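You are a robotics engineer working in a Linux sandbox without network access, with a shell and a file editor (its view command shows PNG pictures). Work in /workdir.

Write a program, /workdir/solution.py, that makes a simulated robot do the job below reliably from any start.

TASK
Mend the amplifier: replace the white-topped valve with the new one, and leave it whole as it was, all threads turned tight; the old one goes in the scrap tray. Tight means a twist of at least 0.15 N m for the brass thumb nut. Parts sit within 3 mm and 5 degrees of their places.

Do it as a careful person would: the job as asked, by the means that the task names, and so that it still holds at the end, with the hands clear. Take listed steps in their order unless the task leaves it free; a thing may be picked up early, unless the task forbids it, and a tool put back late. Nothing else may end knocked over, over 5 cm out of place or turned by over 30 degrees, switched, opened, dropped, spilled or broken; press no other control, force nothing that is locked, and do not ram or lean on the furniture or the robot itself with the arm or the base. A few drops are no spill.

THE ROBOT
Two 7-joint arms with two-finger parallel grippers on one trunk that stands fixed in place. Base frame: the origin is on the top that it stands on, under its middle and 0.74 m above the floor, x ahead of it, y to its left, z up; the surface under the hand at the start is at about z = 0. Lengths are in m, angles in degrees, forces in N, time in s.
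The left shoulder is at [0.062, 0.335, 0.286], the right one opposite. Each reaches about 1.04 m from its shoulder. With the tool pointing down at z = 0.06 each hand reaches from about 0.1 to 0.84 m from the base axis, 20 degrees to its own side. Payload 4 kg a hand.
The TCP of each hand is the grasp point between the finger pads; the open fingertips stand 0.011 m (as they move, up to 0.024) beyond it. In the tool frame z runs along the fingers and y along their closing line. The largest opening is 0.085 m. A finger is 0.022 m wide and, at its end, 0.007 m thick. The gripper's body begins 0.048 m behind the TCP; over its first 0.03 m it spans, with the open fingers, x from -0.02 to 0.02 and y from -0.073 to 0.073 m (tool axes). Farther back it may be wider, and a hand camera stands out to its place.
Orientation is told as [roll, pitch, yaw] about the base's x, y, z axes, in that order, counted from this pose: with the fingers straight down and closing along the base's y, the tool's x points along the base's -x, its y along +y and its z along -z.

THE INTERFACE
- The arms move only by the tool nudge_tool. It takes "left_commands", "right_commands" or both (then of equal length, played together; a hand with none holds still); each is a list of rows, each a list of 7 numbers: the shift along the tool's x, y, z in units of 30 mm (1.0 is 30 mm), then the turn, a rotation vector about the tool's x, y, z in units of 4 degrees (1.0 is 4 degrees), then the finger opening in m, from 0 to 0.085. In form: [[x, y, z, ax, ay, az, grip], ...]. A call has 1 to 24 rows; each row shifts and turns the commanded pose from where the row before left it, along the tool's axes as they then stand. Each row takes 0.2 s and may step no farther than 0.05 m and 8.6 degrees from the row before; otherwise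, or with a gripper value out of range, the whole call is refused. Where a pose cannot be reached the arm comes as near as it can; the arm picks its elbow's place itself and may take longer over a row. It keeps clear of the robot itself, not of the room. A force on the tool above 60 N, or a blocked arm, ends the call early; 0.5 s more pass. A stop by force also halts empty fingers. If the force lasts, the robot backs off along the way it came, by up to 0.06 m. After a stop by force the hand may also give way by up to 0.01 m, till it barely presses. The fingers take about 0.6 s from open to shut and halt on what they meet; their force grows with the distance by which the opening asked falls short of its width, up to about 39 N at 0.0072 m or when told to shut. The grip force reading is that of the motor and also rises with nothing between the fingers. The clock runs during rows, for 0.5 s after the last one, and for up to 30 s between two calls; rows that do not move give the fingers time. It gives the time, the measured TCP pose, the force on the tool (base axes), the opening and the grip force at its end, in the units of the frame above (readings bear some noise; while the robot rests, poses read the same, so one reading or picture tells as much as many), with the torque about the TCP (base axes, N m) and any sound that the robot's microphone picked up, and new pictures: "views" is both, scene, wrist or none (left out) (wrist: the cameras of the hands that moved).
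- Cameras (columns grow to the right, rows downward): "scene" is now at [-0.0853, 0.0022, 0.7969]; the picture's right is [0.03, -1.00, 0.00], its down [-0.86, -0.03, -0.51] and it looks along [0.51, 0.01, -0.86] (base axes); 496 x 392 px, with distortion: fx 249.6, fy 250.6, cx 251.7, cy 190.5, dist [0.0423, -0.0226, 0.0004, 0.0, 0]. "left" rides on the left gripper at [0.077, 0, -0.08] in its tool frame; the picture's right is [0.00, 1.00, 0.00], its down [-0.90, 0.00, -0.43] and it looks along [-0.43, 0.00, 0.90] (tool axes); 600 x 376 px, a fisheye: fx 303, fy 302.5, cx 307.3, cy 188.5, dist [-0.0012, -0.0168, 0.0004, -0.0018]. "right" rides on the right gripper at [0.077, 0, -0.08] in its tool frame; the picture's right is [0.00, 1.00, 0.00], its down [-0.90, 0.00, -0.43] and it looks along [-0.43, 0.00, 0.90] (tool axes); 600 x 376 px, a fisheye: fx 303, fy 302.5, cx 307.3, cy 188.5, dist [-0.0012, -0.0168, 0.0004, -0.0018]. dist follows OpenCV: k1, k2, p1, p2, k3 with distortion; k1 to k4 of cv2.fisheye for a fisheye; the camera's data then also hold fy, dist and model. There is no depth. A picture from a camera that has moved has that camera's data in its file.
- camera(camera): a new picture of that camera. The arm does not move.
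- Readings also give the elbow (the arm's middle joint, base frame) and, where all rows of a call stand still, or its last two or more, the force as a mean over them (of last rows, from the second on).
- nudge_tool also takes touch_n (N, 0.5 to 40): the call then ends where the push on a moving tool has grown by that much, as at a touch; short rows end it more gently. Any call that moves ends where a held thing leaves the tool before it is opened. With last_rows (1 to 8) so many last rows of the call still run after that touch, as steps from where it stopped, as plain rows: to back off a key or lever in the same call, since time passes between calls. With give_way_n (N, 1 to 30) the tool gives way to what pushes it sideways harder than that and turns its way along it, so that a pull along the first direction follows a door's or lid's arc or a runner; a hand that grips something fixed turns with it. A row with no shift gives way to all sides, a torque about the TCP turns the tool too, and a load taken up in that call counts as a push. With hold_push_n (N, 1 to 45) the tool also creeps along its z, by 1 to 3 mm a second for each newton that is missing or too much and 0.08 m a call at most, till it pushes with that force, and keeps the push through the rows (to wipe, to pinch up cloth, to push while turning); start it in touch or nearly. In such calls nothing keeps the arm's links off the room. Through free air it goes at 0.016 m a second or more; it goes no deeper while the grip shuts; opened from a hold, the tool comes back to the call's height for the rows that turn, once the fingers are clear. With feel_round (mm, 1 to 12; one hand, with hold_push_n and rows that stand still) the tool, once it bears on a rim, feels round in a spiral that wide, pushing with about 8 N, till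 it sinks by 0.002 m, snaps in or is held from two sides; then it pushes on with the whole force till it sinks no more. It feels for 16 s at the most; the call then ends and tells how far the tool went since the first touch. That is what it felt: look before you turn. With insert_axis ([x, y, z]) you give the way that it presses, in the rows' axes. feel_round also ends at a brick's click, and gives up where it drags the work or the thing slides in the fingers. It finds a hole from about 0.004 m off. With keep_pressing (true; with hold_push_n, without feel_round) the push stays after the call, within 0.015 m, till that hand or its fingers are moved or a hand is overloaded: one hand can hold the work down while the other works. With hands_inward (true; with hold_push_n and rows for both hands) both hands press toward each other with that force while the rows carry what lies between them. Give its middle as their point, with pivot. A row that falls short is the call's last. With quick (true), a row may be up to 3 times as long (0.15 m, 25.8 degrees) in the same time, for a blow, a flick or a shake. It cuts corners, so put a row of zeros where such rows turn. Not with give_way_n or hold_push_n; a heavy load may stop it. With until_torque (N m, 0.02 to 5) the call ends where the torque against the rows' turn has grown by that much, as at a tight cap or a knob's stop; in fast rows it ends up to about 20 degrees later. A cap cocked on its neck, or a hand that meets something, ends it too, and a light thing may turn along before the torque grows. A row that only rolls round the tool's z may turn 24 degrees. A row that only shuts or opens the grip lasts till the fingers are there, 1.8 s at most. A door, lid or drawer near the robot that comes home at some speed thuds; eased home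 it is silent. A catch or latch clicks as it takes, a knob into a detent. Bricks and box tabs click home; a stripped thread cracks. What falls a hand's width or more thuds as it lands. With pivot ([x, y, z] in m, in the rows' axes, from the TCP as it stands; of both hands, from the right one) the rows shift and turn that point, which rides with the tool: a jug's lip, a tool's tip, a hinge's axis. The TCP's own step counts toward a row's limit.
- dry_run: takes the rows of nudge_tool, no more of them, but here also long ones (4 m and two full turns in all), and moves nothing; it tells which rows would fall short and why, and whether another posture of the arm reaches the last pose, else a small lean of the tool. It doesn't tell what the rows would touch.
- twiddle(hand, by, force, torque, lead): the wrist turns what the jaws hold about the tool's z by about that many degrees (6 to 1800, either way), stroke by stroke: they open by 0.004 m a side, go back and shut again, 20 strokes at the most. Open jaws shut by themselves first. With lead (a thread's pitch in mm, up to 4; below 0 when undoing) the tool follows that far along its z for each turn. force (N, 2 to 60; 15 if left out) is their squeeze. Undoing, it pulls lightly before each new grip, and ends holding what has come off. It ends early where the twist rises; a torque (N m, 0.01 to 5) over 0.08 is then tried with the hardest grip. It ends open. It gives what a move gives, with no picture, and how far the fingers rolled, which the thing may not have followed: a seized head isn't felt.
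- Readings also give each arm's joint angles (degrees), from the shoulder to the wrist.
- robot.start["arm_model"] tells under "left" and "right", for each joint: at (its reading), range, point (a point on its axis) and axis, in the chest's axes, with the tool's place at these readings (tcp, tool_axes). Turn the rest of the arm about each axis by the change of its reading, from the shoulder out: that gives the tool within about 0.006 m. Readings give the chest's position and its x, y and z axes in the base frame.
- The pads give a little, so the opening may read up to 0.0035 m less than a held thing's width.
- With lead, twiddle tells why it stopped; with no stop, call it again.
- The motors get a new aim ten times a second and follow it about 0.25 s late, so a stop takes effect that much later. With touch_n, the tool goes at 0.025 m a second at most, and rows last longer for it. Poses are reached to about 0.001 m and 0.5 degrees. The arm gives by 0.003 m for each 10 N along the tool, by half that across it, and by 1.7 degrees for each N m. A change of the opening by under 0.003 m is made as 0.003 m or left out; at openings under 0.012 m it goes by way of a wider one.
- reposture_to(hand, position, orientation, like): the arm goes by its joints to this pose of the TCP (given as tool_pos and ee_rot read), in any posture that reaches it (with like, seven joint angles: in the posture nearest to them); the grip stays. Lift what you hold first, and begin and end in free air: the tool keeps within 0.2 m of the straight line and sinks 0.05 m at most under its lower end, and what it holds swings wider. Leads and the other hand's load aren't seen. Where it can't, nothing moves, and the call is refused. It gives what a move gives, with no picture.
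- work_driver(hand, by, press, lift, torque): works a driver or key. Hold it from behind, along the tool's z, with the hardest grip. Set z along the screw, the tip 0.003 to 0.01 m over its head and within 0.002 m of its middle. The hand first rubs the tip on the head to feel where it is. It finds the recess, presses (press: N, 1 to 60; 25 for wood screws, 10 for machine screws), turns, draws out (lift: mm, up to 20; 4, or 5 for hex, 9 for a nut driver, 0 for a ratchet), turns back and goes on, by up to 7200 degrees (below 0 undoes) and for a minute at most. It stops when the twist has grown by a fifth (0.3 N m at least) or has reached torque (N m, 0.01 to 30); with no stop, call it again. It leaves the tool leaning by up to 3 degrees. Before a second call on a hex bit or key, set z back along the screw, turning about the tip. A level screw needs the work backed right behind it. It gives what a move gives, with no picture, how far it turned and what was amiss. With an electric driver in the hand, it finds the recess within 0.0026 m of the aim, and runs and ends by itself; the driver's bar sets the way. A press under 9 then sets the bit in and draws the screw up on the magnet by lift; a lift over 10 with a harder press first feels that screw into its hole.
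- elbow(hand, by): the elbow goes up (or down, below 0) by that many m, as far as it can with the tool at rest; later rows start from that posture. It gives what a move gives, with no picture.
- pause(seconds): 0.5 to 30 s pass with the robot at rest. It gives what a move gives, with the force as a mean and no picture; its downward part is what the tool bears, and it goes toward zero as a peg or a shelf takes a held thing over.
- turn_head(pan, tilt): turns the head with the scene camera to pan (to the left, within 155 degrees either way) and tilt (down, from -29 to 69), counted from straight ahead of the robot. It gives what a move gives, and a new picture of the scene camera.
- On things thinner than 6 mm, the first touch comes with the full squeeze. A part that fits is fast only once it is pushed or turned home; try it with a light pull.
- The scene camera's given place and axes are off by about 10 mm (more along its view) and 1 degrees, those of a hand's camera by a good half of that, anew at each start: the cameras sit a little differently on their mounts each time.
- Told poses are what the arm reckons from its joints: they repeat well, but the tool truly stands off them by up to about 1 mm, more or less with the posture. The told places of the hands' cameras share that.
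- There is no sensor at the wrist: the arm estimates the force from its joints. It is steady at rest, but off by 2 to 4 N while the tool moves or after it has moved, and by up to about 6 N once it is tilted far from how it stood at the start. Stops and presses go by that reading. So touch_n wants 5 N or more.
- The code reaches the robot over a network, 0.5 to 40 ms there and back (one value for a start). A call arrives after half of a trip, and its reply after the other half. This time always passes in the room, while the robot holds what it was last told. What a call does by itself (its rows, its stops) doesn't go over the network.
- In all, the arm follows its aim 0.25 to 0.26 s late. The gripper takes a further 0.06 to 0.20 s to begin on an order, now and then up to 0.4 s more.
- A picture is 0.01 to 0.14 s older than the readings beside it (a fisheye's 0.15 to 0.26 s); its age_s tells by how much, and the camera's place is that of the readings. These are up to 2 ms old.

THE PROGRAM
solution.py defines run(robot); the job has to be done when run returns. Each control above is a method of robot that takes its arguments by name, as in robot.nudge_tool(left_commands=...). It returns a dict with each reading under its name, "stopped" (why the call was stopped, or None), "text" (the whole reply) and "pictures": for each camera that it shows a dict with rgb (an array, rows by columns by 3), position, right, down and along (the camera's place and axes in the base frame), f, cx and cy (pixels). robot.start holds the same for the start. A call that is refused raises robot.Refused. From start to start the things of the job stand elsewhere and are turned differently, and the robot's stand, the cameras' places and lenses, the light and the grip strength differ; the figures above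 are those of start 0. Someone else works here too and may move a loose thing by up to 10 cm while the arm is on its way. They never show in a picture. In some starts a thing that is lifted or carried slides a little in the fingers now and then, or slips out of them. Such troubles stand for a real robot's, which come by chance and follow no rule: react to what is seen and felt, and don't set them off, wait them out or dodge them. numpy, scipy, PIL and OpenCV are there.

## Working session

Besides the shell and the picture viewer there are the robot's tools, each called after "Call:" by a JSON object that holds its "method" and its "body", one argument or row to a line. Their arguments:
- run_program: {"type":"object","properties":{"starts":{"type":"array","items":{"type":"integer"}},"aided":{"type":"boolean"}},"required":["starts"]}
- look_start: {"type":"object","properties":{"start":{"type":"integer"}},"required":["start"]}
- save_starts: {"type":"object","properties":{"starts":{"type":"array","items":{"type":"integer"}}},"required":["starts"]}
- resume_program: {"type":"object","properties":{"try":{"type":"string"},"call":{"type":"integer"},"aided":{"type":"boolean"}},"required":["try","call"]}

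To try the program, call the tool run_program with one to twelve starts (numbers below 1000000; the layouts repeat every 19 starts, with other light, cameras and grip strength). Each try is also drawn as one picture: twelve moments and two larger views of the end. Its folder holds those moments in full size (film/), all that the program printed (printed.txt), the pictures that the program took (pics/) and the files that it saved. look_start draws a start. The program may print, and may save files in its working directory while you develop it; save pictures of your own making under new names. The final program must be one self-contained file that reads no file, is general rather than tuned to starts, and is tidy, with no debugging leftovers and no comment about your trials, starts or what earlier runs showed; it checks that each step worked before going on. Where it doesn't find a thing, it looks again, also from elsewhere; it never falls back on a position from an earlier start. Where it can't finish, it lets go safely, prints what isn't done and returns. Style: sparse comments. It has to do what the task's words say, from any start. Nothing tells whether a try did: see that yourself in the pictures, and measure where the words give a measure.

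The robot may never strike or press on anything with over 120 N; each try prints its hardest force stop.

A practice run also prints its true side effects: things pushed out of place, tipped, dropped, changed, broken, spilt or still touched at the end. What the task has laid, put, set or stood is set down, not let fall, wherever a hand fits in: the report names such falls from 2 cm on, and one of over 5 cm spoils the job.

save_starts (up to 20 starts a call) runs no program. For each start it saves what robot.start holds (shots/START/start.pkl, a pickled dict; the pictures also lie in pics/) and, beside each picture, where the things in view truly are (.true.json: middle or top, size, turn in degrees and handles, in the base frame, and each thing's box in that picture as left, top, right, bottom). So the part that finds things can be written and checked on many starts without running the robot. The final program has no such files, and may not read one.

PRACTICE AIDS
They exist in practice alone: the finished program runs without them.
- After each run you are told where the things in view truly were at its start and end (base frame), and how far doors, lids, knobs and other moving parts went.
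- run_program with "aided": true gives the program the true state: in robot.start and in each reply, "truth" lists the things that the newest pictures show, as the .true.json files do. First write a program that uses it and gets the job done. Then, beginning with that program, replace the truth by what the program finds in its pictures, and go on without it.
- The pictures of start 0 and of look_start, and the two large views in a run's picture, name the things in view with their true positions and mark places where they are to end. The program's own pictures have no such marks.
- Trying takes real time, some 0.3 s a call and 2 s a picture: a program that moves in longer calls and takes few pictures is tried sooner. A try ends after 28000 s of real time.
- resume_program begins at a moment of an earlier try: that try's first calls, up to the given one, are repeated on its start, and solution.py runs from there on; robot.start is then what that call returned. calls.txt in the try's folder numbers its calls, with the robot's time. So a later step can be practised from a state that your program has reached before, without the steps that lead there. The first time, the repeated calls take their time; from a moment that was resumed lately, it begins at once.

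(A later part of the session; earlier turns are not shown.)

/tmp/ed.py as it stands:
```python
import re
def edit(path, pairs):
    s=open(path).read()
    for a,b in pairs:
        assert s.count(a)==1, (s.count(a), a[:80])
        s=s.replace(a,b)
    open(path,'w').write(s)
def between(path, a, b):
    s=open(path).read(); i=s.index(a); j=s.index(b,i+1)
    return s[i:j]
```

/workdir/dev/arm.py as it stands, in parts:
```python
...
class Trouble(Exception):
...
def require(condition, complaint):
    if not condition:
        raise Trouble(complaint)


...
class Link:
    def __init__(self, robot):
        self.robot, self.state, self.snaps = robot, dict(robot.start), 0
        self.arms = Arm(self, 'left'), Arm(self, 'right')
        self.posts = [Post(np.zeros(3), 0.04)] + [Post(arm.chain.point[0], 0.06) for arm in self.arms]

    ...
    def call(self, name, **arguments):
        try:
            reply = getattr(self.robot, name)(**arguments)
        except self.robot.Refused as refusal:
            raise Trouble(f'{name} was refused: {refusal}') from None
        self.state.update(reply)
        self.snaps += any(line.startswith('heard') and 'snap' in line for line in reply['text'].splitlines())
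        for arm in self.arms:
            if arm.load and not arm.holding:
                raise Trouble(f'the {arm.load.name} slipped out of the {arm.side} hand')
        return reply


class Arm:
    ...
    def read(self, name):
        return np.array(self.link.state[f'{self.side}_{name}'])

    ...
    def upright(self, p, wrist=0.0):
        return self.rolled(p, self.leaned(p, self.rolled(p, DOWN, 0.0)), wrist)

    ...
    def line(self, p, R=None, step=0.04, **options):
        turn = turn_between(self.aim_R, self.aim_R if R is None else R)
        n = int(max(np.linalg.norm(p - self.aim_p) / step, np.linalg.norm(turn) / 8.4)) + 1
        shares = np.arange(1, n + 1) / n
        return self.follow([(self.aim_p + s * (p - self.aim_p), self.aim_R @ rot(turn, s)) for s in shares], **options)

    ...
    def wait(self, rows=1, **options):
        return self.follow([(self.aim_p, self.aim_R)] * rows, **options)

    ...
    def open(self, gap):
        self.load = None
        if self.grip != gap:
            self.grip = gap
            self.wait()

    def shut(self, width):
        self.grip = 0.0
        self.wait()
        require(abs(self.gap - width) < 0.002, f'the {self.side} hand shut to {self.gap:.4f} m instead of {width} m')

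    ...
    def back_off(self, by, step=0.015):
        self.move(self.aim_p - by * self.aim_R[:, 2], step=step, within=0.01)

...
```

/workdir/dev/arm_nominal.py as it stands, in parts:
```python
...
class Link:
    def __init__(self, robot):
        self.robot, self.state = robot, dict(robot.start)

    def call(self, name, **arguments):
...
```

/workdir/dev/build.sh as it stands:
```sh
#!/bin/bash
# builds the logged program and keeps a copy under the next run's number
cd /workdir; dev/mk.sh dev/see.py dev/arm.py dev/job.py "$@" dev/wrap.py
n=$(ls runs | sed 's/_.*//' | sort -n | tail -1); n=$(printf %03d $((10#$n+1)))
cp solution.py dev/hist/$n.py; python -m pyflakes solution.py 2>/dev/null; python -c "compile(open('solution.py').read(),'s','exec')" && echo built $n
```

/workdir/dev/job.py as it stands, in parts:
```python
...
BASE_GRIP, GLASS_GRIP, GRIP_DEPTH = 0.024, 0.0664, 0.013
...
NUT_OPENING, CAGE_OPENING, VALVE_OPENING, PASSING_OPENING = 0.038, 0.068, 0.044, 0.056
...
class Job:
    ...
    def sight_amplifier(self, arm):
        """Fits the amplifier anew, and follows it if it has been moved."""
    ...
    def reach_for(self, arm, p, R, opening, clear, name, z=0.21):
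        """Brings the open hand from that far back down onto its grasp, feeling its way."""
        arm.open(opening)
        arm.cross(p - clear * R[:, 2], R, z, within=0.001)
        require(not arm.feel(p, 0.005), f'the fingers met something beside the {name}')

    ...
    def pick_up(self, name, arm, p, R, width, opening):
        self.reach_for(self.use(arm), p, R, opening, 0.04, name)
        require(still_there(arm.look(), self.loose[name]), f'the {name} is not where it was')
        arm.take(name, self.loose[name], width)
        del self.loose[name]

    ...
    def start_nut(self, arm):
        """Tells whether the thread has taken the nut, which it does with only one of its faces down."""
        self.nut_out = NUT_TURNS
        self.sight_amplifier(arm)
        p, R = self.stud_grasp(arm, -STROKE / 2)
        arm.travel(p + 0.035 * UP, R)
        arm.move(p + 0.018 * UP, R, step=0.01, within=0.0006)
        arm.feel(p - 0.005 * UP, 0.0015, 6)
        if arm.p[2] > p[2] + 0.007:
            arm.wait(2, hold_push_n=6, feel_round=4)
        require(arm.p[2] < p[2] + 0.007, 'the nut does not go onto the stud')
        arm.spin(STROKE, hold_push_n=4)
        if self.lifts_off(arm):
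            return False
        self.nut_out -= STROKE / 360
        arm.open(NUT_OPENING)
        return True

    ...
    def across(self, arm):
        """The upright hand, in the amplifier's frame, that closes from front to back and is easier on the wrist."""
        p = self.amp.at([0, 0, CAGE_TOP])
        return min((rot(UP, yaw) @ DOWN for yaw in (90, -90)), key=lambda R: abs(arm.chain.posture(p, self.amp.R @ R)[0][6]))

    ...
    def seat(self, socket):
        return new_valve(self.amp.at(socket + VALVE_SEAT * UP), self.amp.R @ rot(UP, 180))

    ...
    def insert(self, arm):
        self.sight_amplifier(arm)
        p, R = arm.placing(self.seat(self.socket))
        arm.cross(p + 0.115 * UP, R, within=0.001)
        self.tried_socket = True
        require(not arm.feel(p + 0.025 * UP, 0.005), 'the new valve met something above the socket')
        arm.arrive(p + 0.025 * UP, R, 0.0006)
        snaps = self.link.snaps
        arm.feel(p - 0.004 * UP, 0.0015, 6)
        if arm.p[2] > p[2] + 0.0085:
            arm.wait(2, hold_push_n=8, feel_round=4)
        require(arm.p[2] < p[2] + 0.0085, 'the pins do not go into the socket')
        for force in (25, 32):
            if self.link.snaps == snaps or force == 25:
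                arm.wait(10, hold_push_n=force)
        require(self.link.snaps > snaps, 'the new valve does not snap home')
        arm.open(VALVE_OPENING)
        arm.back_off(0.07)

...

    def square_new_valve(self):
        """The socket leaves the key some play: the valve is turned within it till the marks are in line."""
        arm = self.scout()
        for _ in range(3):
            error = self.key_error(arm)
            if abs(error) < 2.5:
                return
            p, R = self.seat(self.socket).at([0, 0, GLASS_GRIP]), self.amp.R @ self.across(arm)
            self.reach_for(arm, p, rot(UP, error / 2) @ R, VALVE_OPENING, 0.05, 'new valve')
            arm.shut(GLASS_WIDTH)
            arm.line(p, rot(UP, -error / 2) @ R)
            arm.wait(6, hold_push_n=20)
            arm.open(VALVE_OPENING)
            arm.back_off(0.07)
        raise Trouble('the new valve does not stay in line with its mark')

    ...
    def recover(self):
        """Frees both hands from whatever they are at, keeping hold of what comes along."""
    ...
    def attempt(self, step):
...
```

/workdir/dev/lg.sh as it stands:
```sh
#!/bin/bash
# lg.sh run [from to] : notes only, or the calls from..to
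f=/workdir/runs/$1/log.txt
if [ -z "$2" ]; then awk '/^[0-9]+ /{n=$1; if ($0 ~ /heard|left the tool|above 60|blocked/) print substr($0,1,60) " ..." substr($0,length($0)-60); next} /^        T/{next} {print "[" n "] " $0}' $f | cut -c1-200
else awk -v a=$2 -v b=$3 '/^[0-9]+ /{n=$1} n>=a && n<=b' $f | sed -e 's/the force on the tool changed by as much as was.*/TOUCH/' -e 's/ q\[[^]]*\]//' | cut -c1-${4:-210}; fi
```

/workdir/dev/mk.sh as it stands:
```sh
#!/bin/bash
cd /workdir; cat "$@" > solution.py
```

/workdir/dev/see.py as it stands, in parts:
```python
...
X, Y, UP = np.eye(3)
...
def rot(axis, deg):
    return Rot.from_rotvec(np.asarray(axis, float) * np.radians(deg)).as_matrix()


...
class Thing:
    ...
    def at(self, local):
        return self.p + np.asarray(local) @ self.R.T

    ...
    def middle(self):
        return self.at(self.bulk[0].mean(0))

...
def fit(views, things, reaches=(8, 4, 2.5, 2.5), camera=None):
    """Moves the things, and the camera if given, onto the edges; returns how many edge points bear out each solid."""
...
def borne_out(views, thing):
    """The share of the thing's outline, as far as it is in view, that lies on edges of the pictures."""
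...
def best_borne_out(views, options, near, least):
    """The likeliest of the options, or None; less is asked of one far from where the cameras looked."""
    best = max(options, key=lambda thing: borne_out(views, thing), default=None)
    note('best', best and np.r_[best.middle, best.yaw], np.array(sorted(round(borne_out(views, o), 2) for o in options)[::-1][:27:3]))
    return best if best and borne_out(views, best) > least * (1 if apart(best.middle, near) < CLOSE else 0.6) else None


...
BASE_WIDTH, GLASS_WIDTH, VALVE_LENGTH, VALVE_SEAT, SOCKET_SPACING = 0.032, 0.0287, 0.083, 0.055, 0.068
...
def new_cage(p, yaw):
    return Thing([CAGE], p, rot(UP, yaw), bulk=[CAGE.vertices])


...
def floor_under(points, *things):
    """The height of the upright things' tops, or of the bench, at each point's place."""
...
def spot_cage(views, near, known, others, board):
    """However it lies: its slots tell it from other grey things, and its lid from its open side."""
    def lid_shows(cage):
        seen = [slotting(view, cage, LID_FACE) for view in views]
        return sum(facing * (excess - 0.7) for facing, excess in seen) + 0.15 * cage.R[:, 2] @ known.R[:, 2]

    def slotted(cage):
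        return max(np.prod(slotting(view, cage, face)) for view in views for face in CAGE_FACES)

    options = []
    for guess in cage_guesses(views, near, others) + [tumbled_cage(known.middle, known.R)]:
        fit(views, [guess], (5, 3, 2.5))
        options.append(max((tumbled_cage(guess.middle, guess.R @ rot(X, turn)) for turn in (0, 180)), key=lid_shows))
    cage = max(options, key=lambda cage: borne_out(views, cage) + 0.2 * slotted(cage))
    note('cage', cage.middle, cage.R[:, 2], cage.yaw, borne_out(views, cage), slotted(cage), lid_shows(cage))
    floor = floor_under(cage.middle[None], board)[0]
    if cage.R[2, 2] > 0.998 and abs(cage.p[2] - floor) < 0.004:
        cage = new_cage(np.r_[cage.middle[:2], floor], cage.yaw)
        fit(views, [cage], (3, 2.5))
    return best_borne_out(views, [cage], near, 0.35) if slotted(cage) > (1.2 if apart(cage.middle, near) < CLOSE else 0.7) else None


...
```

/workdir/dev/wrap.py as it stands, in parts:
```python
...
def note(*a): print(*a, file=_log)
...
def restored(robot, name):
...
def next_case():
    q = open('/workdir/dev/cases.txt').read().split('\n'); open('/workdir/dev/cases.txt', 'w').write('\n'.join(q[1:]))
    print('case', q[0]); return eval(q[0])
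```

View /workdir/v/a.png

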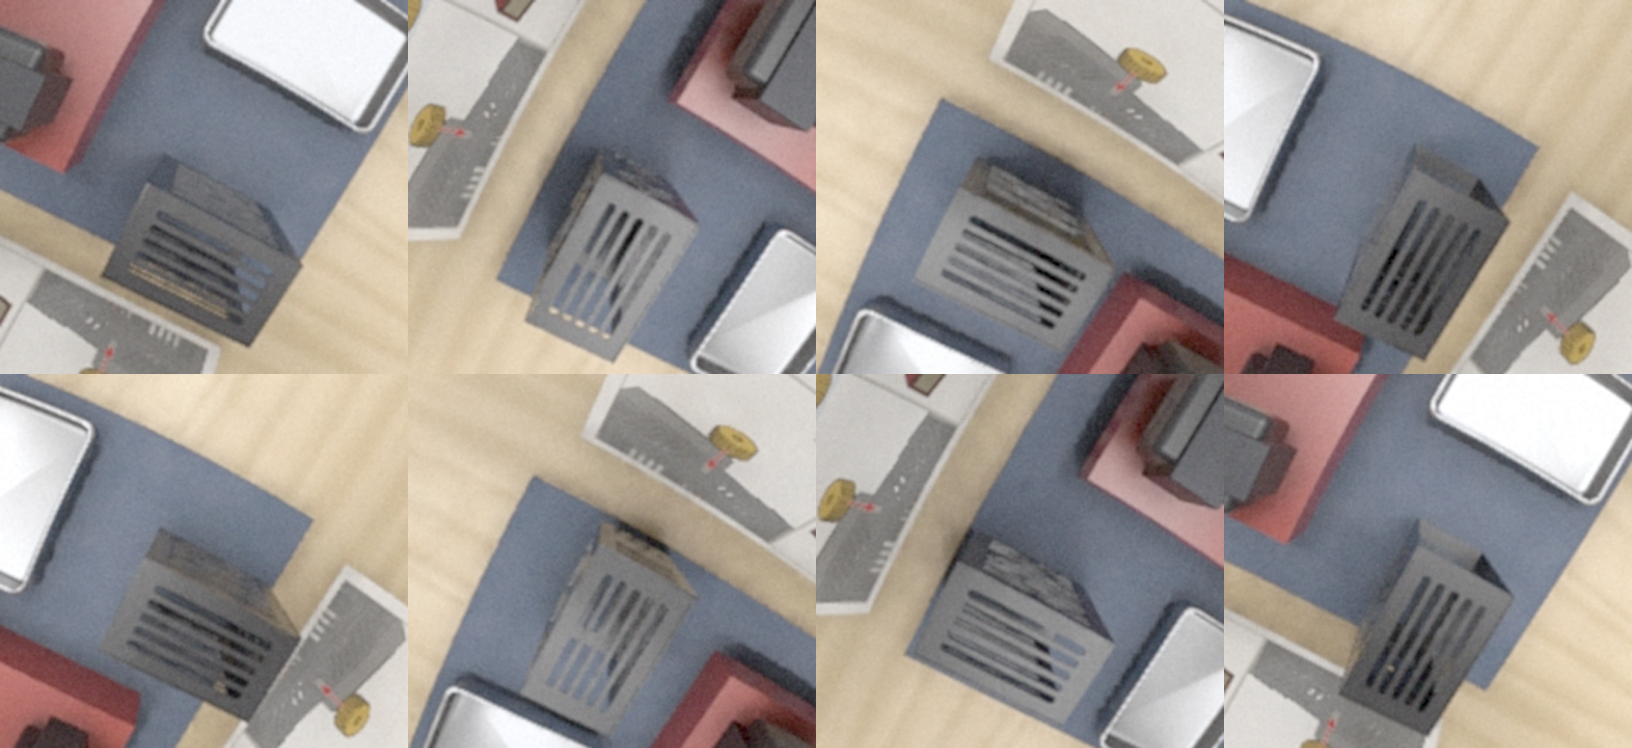

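```bash
cd /workdir && cat > /tmp/e4.py <<'EOF'
exec(open('/tmp/ed.py').read())
S='/workdir/dev/see.py'; J='/workdir/dev/job.py'; A='/workdir/dev/arm.py'
edit(S,[(between(S,"    floor = floor_under(cage.middle[None], board)[0]","    return best_borne_out(views, [cage], near, 0.35)"),
'''    upright = new_cage(np.r_[cage.middle[:2], floor_under(cage.middle[None], board)], cage.yaw)
    fit(views, [upright], (5, 3, 2.5))
    note('upright', upright.p, borne_out(views, upright))
    if cage.R[2, 2] > 0.99 and abs(cage.p[2] - upright.p[2]) < 0.005 and borne_out(views, upright) > borne_out(views, cage) - 0.1:
        cage = upright
''')])
edit(A,[("self.robot, self.state, self.snaps = robot, dict(robot.start), 0","self.robot, self.state = robot, dict(robot.start)\n        self.unseated = 0"),
("        self.snaps += any(line.startswith('heard') and 'snap' in line for line in reply['text'].splitlines())\n",
"        heard = ' '.join(line for line in reply['text'].splitlines() if line.startswith('heard'))\n        self.unseated += heard.count('pop') - heard.count('snap')\n")])
edit(J,[("        snaps = self.link.snaps\n","        unseated = self.link.unseated\n"),
("""            if self.link.snaps == snaps or force == 25:""","""            if self.link.unseated >= unseated or force == 25:"""),
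("require(self.link.snaps > snaps,","require(self.link.unseated < unseated,"),
(between(J,"            p, R = self.seat(self.socket).at([0, 0, GLASS_GRIP]), self.amp.R @ self.across(arm)\n            self.reach_for(arm, p, rot(UP, error","        raise Trouble('the new valve does not stay"),
"            self.press_home(arm, self.socket, error)\n"),
("    def square_new_valve(self):",'''    def press_home(self, arm, socket, turn=0.0):
        p, R = self.seat(socket).at([0, 0, GLASS_GRIP]), self.amp.R @ self.across(arm)
        self.reach_for(arm, p, rot(UP, turn / 2) @ R, VALVE_OPENING, 0.05, 'valve')
        arm.shut(GLASS_WIDTH)
        arm.line(p, rot(UP, -turn / 2) @ R)
        arm.wait(8, hold_push_n=22)
        arm.open(VALVE_OPENING)
        arm.back_off(0.07)

    def square_new_valve(self):'''),
("""        self.sight_amplifier(arm)
        self.pick_up('cage', *grasp)
""","""        self.sight_amplifier(arm)
        for socket in (self.socket, -self.socket):
            if self.link.unseated > 0:
                self.press_home(arm, socket)
        self.pick_up('cage', *grasp)
"""),
])
EOF
python /tmp/e4.py; cat > dev/e20.py <<'EOF'

def experiment(robot):
    job = restored(robot, next_case()); arm = job.left; job.socket = -0.034 * Y
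    job.stand = job.amp.at([0.107, 0.2, 0.009]); job.loose['cage'] = arm.carried if arm.load else new_cage(job.amp.at([0, 0, 0.17]), 0); arm.load = None
    arm.grip = 0.0 if arm.gap < 0.01 else arm.grip
    job.recover()
    print(job.attempt(job.remove_cage) and job.attempt(job.refit_cage))
EOF
dev/build.sh dev/e20.py; dev/lg.sh 052_start120 124 130; dev/lg.sh 052_start113 131 135;  dev/lg.sh 052_start119 132 136; sed -n '125,129p' runs/052_start120/calls.txt
```

```text
built 072
124 265.8 take_cage.take.shut.wait L1  [221.1,-10.5,145.7] [0.0,-0.1,90.2] F[0.9,-2.7,1.2] g50.0 
125 267.3 remove_cage.take_cage.back_off.move L5  [220.8,-10.7,166.3] [-0.1,-0.1,90.2] F[2.9,-3.1,-1.8] g50.0 
        T black valve cage [221,-11,126] -90.0 0
126 269.0 remove_cage.take_cage.back_off.move L8  [221.3,-10.4,235.1] [-0.2,0.2,90.2] F[3.6,-4.3,-4.0] g8.2 stopped in row 7 (left hand): the held thing left the tool; the commanded pose is now the measured one
        T black valve cage [223,-11,120] -91.0 12
TROUBLE the cage slipped out of the left hand
127 270.1 recover.open.wait L1  [221.3,-10.4,234.8] [-0.1,0.1,90.2] F[1.5,-3.8,-2.9] g20.1 
128 271.5 recover L4  [220.7,-9.3,285.5] [-0.2,0.2,90.2] F[0.4,-3.8,-3.1] g20.1 
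129 272.6 recover.open.wait L1  [220.7,-9.3,285.3] [-0.2,0.2,90.2] F[0.5,-3.9,-3.3] g43.9 
130 275.5 free_spot.look_round.cross.travel L8  [319.7,190.3,240.3] [-0.1,-0.2,150.7] F[1.0,-3.1,-0.5] g43.9 
131 265.5 remove_cage.take_cage.back_off.move L4  [220.8,-11.2,166.9] [0.0,0.3,89.8] F[-0.7,1.1,-1.7] g50.0 
        T black valve cage [221,-11,123] -90.0 0
132 267.7 remove_cage.take_cage.back_off.move L8  [220.7,-10.5,256.1] [-0.1,0.3,89.8] F[0.1,0.9,0.0] g28.1 stopped in row 8 (left hand): the held thing left the tool; the commanded pose is now the measured one
        T black valve cage [224,-10,120] -82.0 9
TROUBLE the cage slipped out of the left hand
133 268.8 recover.open.wait L1  [220.7,-10.5,256.0] [-0.1,0.3,89.8] F[0.0,1.2,-0.1] g40.8 
        T black valve cage [224,-10,120] -83.0 9
134 270.1 recover L4  [220.4,-10.5,306.7] [-0.1,0.4,89.8] F[-0.7,0.2,0.1] g40.8 
135 271.3 recover.open.wait L1  [220.3,-10.5,306.5] [-0.1,0.4,89.8] F[-0.8,-0.1,0.2] g43.5 
132 273.4 remove_cage.take_cage.back_off.move L5  [320.1,-9.1,166.8] [0.0,0.3,90.4] F[0.8,0.0,-3.6] g49.9 
        T black valve cage [320,-10,126] -90.0 0
133 275.0 remove_cage.take_cage.back_off.move L8  [320.8,-8.6,224.8] [-0.1,0.1,90.4] F[0.8,-1.7,-1.5] g0.0 stopped in row 6 (left hand): the held thing left the tool; the commanded pose is now the measured one
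        T black valve cage [320,-10,120] -90.0 7
TROUBLE the cage slipped out of the left hand
134 276.3 recover L4  [320.6,-8.5,275.1] [-0.1,0.2,90.5] F[1.2,-1.0,-1.6] g0.0 
135 277.4 recover.open.wait L1  [320.5,-8.3,275.0] [-0.1,0.1,90.4] F[1.4,-1.2,-1.6] g44.5 
136 279.9 free_spot.look_round.cross.travel L9  [419.9,191.3,240.4] [0.1,-0.2,158.4] F[0.9,-1.2,-0.4] g44.5 
125 267.3 s nudge_tool
126 269.0 s nudge_tool
127 270.1 s nudge_tool
128 271.5 s nudge_tool
129 272.6 s nudge_tool
```

```bash
cd /workdir && printf "'052_start120_127'\n'052_start113_133'\n'052_start119_134'\n" > dev/cases.txt
```

```text
(no output)
```

Call:
{"method": "resume_program", "body": {
  "try": "052_start120",
  "call": 127,
  "aided": true
}}

```text
start 120: the program ran to its end; ended at 402 s after 85 calls; force stops 0; side effects: none; picture: runs/072_start120/film.png
truly, at the start (base frame, m): black valve cage middle [0.221, -0.01, 0.105], turned -90.0 degrees; valve middle [0.221, 0.024, 0.097], turned -90.0 degrees; valve middle [0.278, -0.212, 0.025], turned -137.0 degrees; brass thumb nut middle [0.221, -0.01, 0.152], turned -90.0 degrees; white-topped valve middle [0.221, -0.044, 0.097], turned -90.0 degrees; scrap tray top [0.185, 0.195, 0.013], turned -90.0 degrees; amplifier leaflet middle [0.501, -0.007, 0.133], turned -91.0 degrees; valve amplifier middle [0.249, -0.01, 0.084], turned -90.0 degrees; scrap tray middle [0.185, 0.195, 0.021], turned -90.0 degrees; blue parts board middle [0.245, -0.01, 0.013], turned -90.0 degrees
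truly, at the end (base frame, m): black valve cage middle [0.221, -0.011, 0.105], turned -90.0 degrees; valve middle [0.221, 0.024, 0.097], turned -90.0 degrees; valve middle [0.282, -0.217, 0.024], turned -58.0 degrees; brass thumb nut middle [0.329, -0.249, 0.016], turned -6.0 degrees; white-topped valve middle [0.221, -0.044, 0.097], turned -90.0 degrees; scrap tray top [0.185, 0.195, 0.013], turned -90.0 degrees; valve amplifier middle [0.249, -0.01, 0.084], turned -90.0 degrees; blue parts board middle [0.245, -0.01, 0.013], turned -90.0 degrees; scrap tray middle [0.185, 0.195, 0.021], turned -90.0 degrees; amplifier leaflet middle [0.501, -0.007, 0.133], turned -91.0 degrees
case '052_start120_127'
True
```

Call:
{"method": "resume_program", "body": {
  "try": "052_start113",
  "call": 133,
  "aided": true
}}

```text
start 113: the program ran to its end; ended at 506 s after 145 calls; force stops 0; side effects: none; picture: runs/073_start113/film.png
truly, at the start (base frame, m): black valve cage middle [0.221, -0.01, 0.105], turned -90.0 degrees; valve middle [0.221, 0.024, 0.097], turned -90.0 degrees; valve middle [0.248, -0.22, 0.025], turned 68.0 degrees; brass thumb nut middle [0.221, -0.01, 0.152], turned -90.0 degrees; white-topped valve middle [0.221, -0.044, 0.097], turned -90.0 degrees; scrap tray top [0.185, 0.195, 0.013], turned -90.0 degrees; amplifier leaflet middle [0.49, -0.036, 0.133], turned -91.0 degrees; valve amplifier middle [0.249, -0.01, 0.084], turned -90.0 degrees; blue parts board middle [0.245, -0.01, 0.013], turned -90.0 degrees
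truly, at the end (base frame, m): black valve cage middle [0.221, -0.01, 0.105], turned -89.0 degrees; valve middle [0.221, 0.024, 0.097], turned -90.0 degrees; valve middle [0.242, -0.218, 0.024], turned 147.0 degrees; brass thumb nut middle [0.311, -0.233, 0.016], turned -8.0 degrees; white-topped valve middle [0.221, -0.044, 0.097], turned -90.0 degrees; scrap tray top [0.185, 0.195, 0.013], turned -90.0 degrees; valve amplifier middle [0.249, -0.01, 0.084], turned -90.0 degrees; blue parts board middle [0.245, -0.01, 0.013], turned -90.0 degrees; scrap tray middle [0.185, 0.195, 0.021], turned -90.0 degrees; amplifier leaflet middle [0.49, -0.036, 0.133], turned -91.0 degrees
case '052_start113_133'
remove_cage: the cage slipped out of the left hand
refit_cage: the fingers met something beside the cage
True
```

Call:
{"method": "resume_program", "body": {
  "try": "052_start119",
  "call": 134,
  "aided": true
}}

```text
start 119: the program ran to its end; ended at 407 s after 87 calls; force stops 0; side effects: none; picture: runs/074_start119/film.png
truly, at the start (base frame, m): black valve cage middle [0.321, -0.01, 0.105], turned -90.0 degrees; valve middle [0.321, 0.024, 0.097], turned -90.0 degrees; valve middle [0.185, -0.227, 0.015], turned -24.0 degrees; brass thumb nut middle [0.321, -0.01, 0.152], turned -90.0 degrees; white-topped valve middle [0.321, -0.044, 0.097], turned -90.0 degrees; scrap tray top [0.285, 0.195, 0.013], turned -90.0 degrees; valve amplifier middle [0.349, -0.01, 0.084], turned -90.0 degrees; amplifier leaflet middle [0.603, -0.002, 0.133], turned -89.0 degrees; blue parts board middle [0.345, -0.01, 0.013], turned -90.0 degrees; scrap tray middle [0.285, 0.195, 0.021], turned -90.0 degrees
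truly, at the end (base frame, m): black valve cage middle [0.32, -0.01, 0.105], turned -90.0 degrees; valve middle [0.321, 0.024, 0.097], turned -90.0 degrees; valve middle [0.185, -0.227, 0.015], turned -24.0 degrees; brass thumb nut middle [0.396, -0.201, 0.016], turned -9.0 degrees; white-topped valve middle [0.321, -0.044, 0.097], turned -90.0 degrees; scrap tray top [0.285, 0.195, 0.013], turned -90.0 degrees; valve amplifier middle [0.349, -0.01, 0.084], turned -90.0 degrees; blue parts board middle [0.345, -0.01, 0.013], turned -90.0 degrees; scrap tray middle [0.285, 0.195, 0.021], turned -90.0 degrees; amplifier leaflet middle [0.603, -0.002, 0.133], turned -89.0 degrees
case '052_start119_134'
True
```

```bash
cd /workdir && for r in 072_start120 073_start113 074_start119; do echo == $r; dev/lg.sh ${r} | grep -E "righting|release|TROUBLE|lid|close|heard|\] cage|upright" | cut -c1-170; done
```

```text
== 072_start120
[14] cage [ 0.2232 -0.0111  0.1212] [0.201  0.0194 0.9794] -1.1920038825628867 0.6064318529862175 2.733247834987921 6.521699378341344
[14] upright [ 0.2247 -0.008   0.009 ] 0.10303030303030303
[14] righting 0.15823198621226447 ('left', array([ 0.2315, -0.0102,  0.1618]), array([-0.201 , -0.0194, -0.9794]), 0.05)
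[20] release left [0.328  0.1898 0.0907] [ 0.     -0.0013 -1.    ] [ 0. -0.  1.]
[41] cage [0.3285 0.1908 0.0503] [-0.0033 -0.0006  1.    ] 179.89587893677552 0.6590909090909091 3.2596584883901856 8.349180184474594
[41] upright [0.3284 0.1909 0.009 ] 0.6681818181818182
[53] cage [0.3287 0.1908 0.0502] [-0.0145 -0.0016  0.9999] -0.07270012371001144 0.6742424242424242 3.2530933285683172 8.426590833648161
[53] upright [0.3284 0.191  0.009 ] 0.6439393939393939
[64] close [-0.0001  0.0001  0.    ] -1.043959416362552 0.3787878787878788
[85] lid [ 0.0004 -0.0008  0.0014] -0.12458086515409658 0.7884615384615384
== 073_start113
[14] cage [ 0.2232 -0.0101  0.1215] [ 0.1437 -0.0526  0.9882] -172.08357428416434 0.7480438184663537 2.7949791898924956 6.210886908468665
[14] upright [ 0.2267 -0.0115  0.009 ] 0.2318181818181818
[14] righting 0.13971937451780778 ('left', array([ 0.2292, -0.0123,  0.1625]), array([-0.1437,  0.0526, -0.9882]), 0.05)
[20] TROUBLE the cage slipped out of the left hand
[35] cage [ 0.2223 -0.0111  0.121 ] [ 0.1765 -0.1268  0.9761] -1.2620381655806552 0.6838006230529595 2.295299197317412 6.001138847839674
[35] upright [ 0.2251 -0.0123  0.009 ] 0.18484848484848485
[35] righting 0.1748141221642863 ('left', array([ 0.2296, -0.0163,  0.1616]), array([-0.1765,  0.1268, -0.9761]), 0.05)
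[41] release left [0.3271 0.1905 0.0911] [-0.      0.0023 -1.    ] [0. 0. 1.]
[62] cage [0.3261 0.1904 0.0499] [ 0.0226 -0.0208  0.9995] 0.512584142123516 0.6681818181818182 2.9573944839880486 7.487562952676668
[62] upright [0.3269 0.1899 0.009 ] 0.6303030303030303
[74] cage [0.3261 0.1905 0.0496] [ 0.0233 -0.0201  0.9995] -179.4913680335189 0.6712121212121213 2.934968700545614 7.575918503060576
[74] upright [0.3269 0.1899 0.009 ] 0.6242424242424243
[84] TROUBLE the fingers met something beside the cage
[98] cage [0.2601 0.1769 0.0494] [0.0796 0.016  0.9967] -0.1164966832931516 0.6121212121212121 2.942224439495905 8.928762780029805
[98] upright [0.2627 0.1772 0.009 ] 0.5172981878088962
[110] cage [0.2632 0.1774 0.0507] [-0.0029  0.0126  0.9999] 179.6930916154743 0.5636363636363636 3.0870554916663697 7.957695725613951
[110] upright [0.2631 0.1776 0.009 ] 0.5772727272727273
[121] close [0.0005 0.0005 0.    ] 0.2025776398385517 0.3125
[145] lid [ 0.     -0.0002  0.0015] 0.5771207350531677 0.7073170731707317
== 074_start119
[14] cage [ 0.3203 -0.0092  0.1222] [ 0.111  -0.015   0.9937] 0.048039400172036645 0.656060606060606 2.5886747115580557 6.238394747655094
[14] upright [ 0.3169 -0.0103  0.009 ] 0.06363636363636363
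[14] righting 0.07690815094725363 ('left', array([ 0.3249, -0.0098,  0.1635]), array([-0.111 ,  0.015 , -0.9937]), 0.05)
[21] release left [0.4271 0.191  0.0905] [ 0.     -0.0029 -1.    ] [ 0. -0.  1.]
[41] cage [0.4265 0.1904 0.0501] [-0.0207  0.0041  0.9998] -179.68828123872493 0.5666666666666667 2.776623583368486 6.910678657917879
[41] upright [0.4258 0.1907 0.009 ] 0.556060606060606
[53] cage [0.426  0.1905 0.0499] [-0.0042 -0.0034  1.    ] 0.257749152274261 0.5833333333333334 2.816410878363326 7.101033062681638
[53] upright [0.4259 0.1906 0.009 ] 0.603030303030303
[64] close [-0.0002  0.0006  0.    ] -0.49585179590947714 0.4094488188976378
[87] lid [-0.0005 -0.0004  0.0019] 0.09086849077587728 0.7536231884057971
```

```bash
cd /workdir && cat dev/stats.py | head -40; grep -H -B3 "slipped" runs/0[0-5]*/log.txt | grep -E "left the tool|slipped" | sed -E 's/ q\[[^]]*\]//; s/F\[[^]]*\]//; s/stopped in//; s/the held thing.*//' | cut -c1-190 | grep -v "^runs/0[34]" | head -80
```

```text
import sys,re,glob,numpy as np,collections
D=collections.defaultdict(list)
num=lambda l:[float(x) for x in re.findall(r'-?\d+\.?\d*(?:e-?\d+)?',l.replace('float32','').replace('float64',''))]
for pat in sys.argv[1:]:
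  for f in sorted(glob.glob(f'/workdir/runs/{pat}*/log.txt')):
    L=open(f).read().split('\n'); ctx=''; best=None; run=f.split('/')[-2]
    for l in L:
        if re.match(r'\d+ ',l): ctx=l; continue
        v=num(l); add=lambda k,x:D[k].append((x,run+':'+ctx.split(' ')[0]))
        if l.startswith('best ['): best=v[4]
        elif l.startswith('found '): add('share '+re.match(r'found ([a-z ]+)',l)[1],best)
        elif l.startswith('amp ['): add('share amp',best)
        elif l.startswith('valve ['): add('share valve close',best)
        elif l.startswith('close ['):
            k='tray' if 'scrap' in ctx else 'cage' if 'cage' in ctx else 'nut'
            add('close shift '+k,np.hypot(v[0],v[1])*1000); add('close share '+k,v[-1])
        elif l.startswith('cage gaps'): add('gaps on' if v[0]<0.35 else 'gaps off',v[0])
        elif l.startswith('cage ['): add('cage z',v[2]*1000)
        elif l.startswith('nut ['): add('nut on' if v[-1]>0.4 else 'nut off',v[-1])
        elif l.startswith('domes'): add('dome ratio',v[1]/v[0]); add('dome white',v[1])
        elif l.startswith('red behind'): add('behind stands' if v[0]<0.3 else 'behind empty',v[0])
        elif l.startswith('top level'): add(re.match(r'[a-z ]+',l)[0],v[0])
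        elif l.startswith('dark in'): add('dark in tray',v[0])
        elif l.startswith('amp still'): add('amp still',v[0])
        elif l.startswith('nut out'): add('nut out',v[0])
        elif l.startswith('lying place'): add('lying place',v[0])
        elif l.startswith('ridge'): add('ridge seated' if 'key_error' in ctx else 'ridge held',v[0])
        elif l.startswith('held'): add('held support',num(l.split('] ')[2])[-2] if 0 else num(l)[-5])
        elif l.startswith('calibrate'): add('cal board',v[0]); add('cal chassis',v[1]); add('cal nut',v[3])
for k in sorted(D):
    x=sorted(D[k]); print(f'{k:22s} n={len(x):3d} min {x[0][0]:.2f} ({x[0][1]}) 10% {x[len(x)//10][0]:.2f} med {x[len(x)//2][0]:.2f} max {x[-1][0]:.2f} ({x[-1][1]})')
runs/019_start1/log.txt-85 195.9 put_nut_aside.set_down.cross.travel L4  [395.7,-101.5,111.6] [0.0,0.0,127.4]  g0.0 heard: thud |  row 4 (left hand): 
runs/019_start1/log.txt:TROUBLE the nut slipped out of the left hand
runs/020_start11/log.txt-348 600.1 sight_amplifier.cross.rise.move L7  [359.4,-235.3,198.2] [0.1,-0.2,117.2]  g0.0 heard: thud |  row 7 (left hand): 
runs/020_start11/log.txt:TROUBLE the nut slipped out of the left hand
runs/020_start8/log.txt-185 367.4 present.cross.rise.move L7  [135.6,-200.9,161.1] [-0.1,-10.7,-39.2]  g0.0  row 4 (left hand): 
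runs/020_start8/log.txt:TROUBLE the new valve slipped out of the left hand
runs/020_start9/log.txt-86 187.3 set_down.cross.rise.move L1  [220.0,-7.0,204.5] [0.1,-0.1,-113.0]  g0.0  row 1 (left hand): 
runs/020_start9/log.txt:TROUBLE the nut slipped out of the left hand
runs/020_start9/log.txt-202 392.1 present.cross.rise.move L7  [259.1,-350.3,221.2] [0.0,14.3,76.2]  g0.0 heard: thud |  row 7 (left hand): 
runs/020_start9/log.txt:TROUBLE the new valve slipped out of the left hand
runs/022_start9/log.txt-133 267.0 remove_cage.take_cage.back_off.move L5  [221.2,-10.7,169.5] [0.0,0.1,90.1]  g4.9  row 5 (left hand): 
runs/022_start9/log.txt:TROUBLE the cage slipped out of the left hand
runs/024_start7/log.txt-213 415.7 present.cross.rise.move L7  [158.2,-180.9,176.0] [6.0,-15.7,-59.8]  g0.0  row 5 (left hand): 
runs/024_start7/log.txt:TROUBLE the new valve slipped out of the left hand
runs/024_start9/log.txt-378 676.2 look_round.cross.rise.move L9  [348.9,-167.9,122.7] [0.1,-0.1,89.5]  g0.0  row 4 (left hand): 
runs/024_start9/log.txt:TROUBLE the nut slipped out of the left hand
runs/026_start102/log.txt-405 721.3 look_round.cross.rise.move L9  [346.7,-150.9,134.7] [0.1,0.2,120.4]  g0.0  row 5 (left hand): 
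runs/026_start102/log.txt:TROUBLE the nut slipped out of the left hand
runs/026_start103/log.txt-106 234.6 set_down.touch_down.cross.travel L18  [329.2,-105.8,209.8] [-0.4,0.0,153.2]  g0.0 heard: thud |  row 14 (left hand): 
runs/026_start103/log.txt:TROUBLE the nut slipped out of the left hand
runs/026_start108/log.txt-311 575.7 refit_cage.take_cage.back_off.move L8  [376.9,91.0,201.3] [0.0,0.1,89.9]  g22.1 heard: thud |  row 8 (left hand): 
runs/026_start108/log.txt:TROUBLE the cage slipped out of the left hand
runs/026_start108/log.txt-376 674.4 sight_amplifier.look_round.cross.travel L12  [354.1,-280.8,244.7] [-0.5,7.7,113.5]  g0.0  row 1 (left hand): 
runs/026_start108/log.txt:TROUBLE the nut slipped out of the left hand
runs/052_start112/log.txt-105 234.6 set_down.touch_down.cross.travel L18  [397.2,-202.4,208.6] [0.1,-0.2,122.6]  g0.0 heard: thud |  row 18 (left hand): 
runs/052_start112/log.txt:TROUBLE the nut slipped out of the left hand
runs/052_start112/log.txt-423 755.2 look_round.cross.rise.move R9  [427.3,-240.3,164.2] [0.0,-0.2,120.1]  g0.0  row 6 (right hand): 
runs/052_start112/log.txt:TROUBLE the nut slipped out of the right hand
runs/052_start113/log.txt-132 267.7 remove_cage.take_cage.back_off.move L8  [220.7,-10.5,256.1] [-0.1,0.3,89.8]  g28.1  row 8 (left hand): 
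runs/052_start113/log.txt:TROUBLE the cage slipped out of the left hand
runs/052_start113/log.txt-152 299.7 remove_cage.take_cage.back_off.move L8  [220.5,-10.0,236.9] [0.1,0.2,90.4]  g0.0  row 7 (left hand): 
runs/052_start113/log.txt:TROUBLE the cage slipped out of the left hand
runs/052_start115/log.txt-134 282.9 set_down.touch_down.cross.travel L3  [427.7,289.2,156.7] [-0.1,0.1,89.7]  g0.0 heard: thud |  row 3 (left hand): 
runs/052_start115/log.txt:TROUBLE the cage slipped out of the left hand
runs/052_start117/log.txt-108 228.1 set_down.touch_down.cross.travel L4  [296.1,-201.4,128.4] [-0.1,0.1,113.9]  g0.0 heard: thud |  row 3 (left hand): 
runs/052_start117/log.txt:TROUBLE the nut slipped out of the left hand
runs/052_start117/log.txt-378 672.5 look_round.cross.rise.move L9  [246.6,-248.6,140.5] [0.1,0.0,105.1]  g0.0  row 5 (left hand): 
runs/052_start117/log.txt:TROUBLE the nut slipped out of the left hand
runs/052_start119/log.txt-133 275.0 remove_cage.take_cage.back_off.move L8  [320.8,-8.6,224.8] [-0.1,0.1,90.4]  g0.0  row 6 (left hand): 
runs/052_start119/log.txt:TROUBLE the cage slipped out of the left hand
runs/052_start120/log.txt-126 269.0 remove_cage.take_cage.back_off.move L8  [221.3,-10.4,235.1] [-0.2,0.2,90.2]  g8.2  row 7 (left hand): 
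runs/052_start120/log.txt:TROUBLE the cage slipped out of the left hand
```

```bash
cd /workdir && dev/build.sh
```

```text
built 075
```

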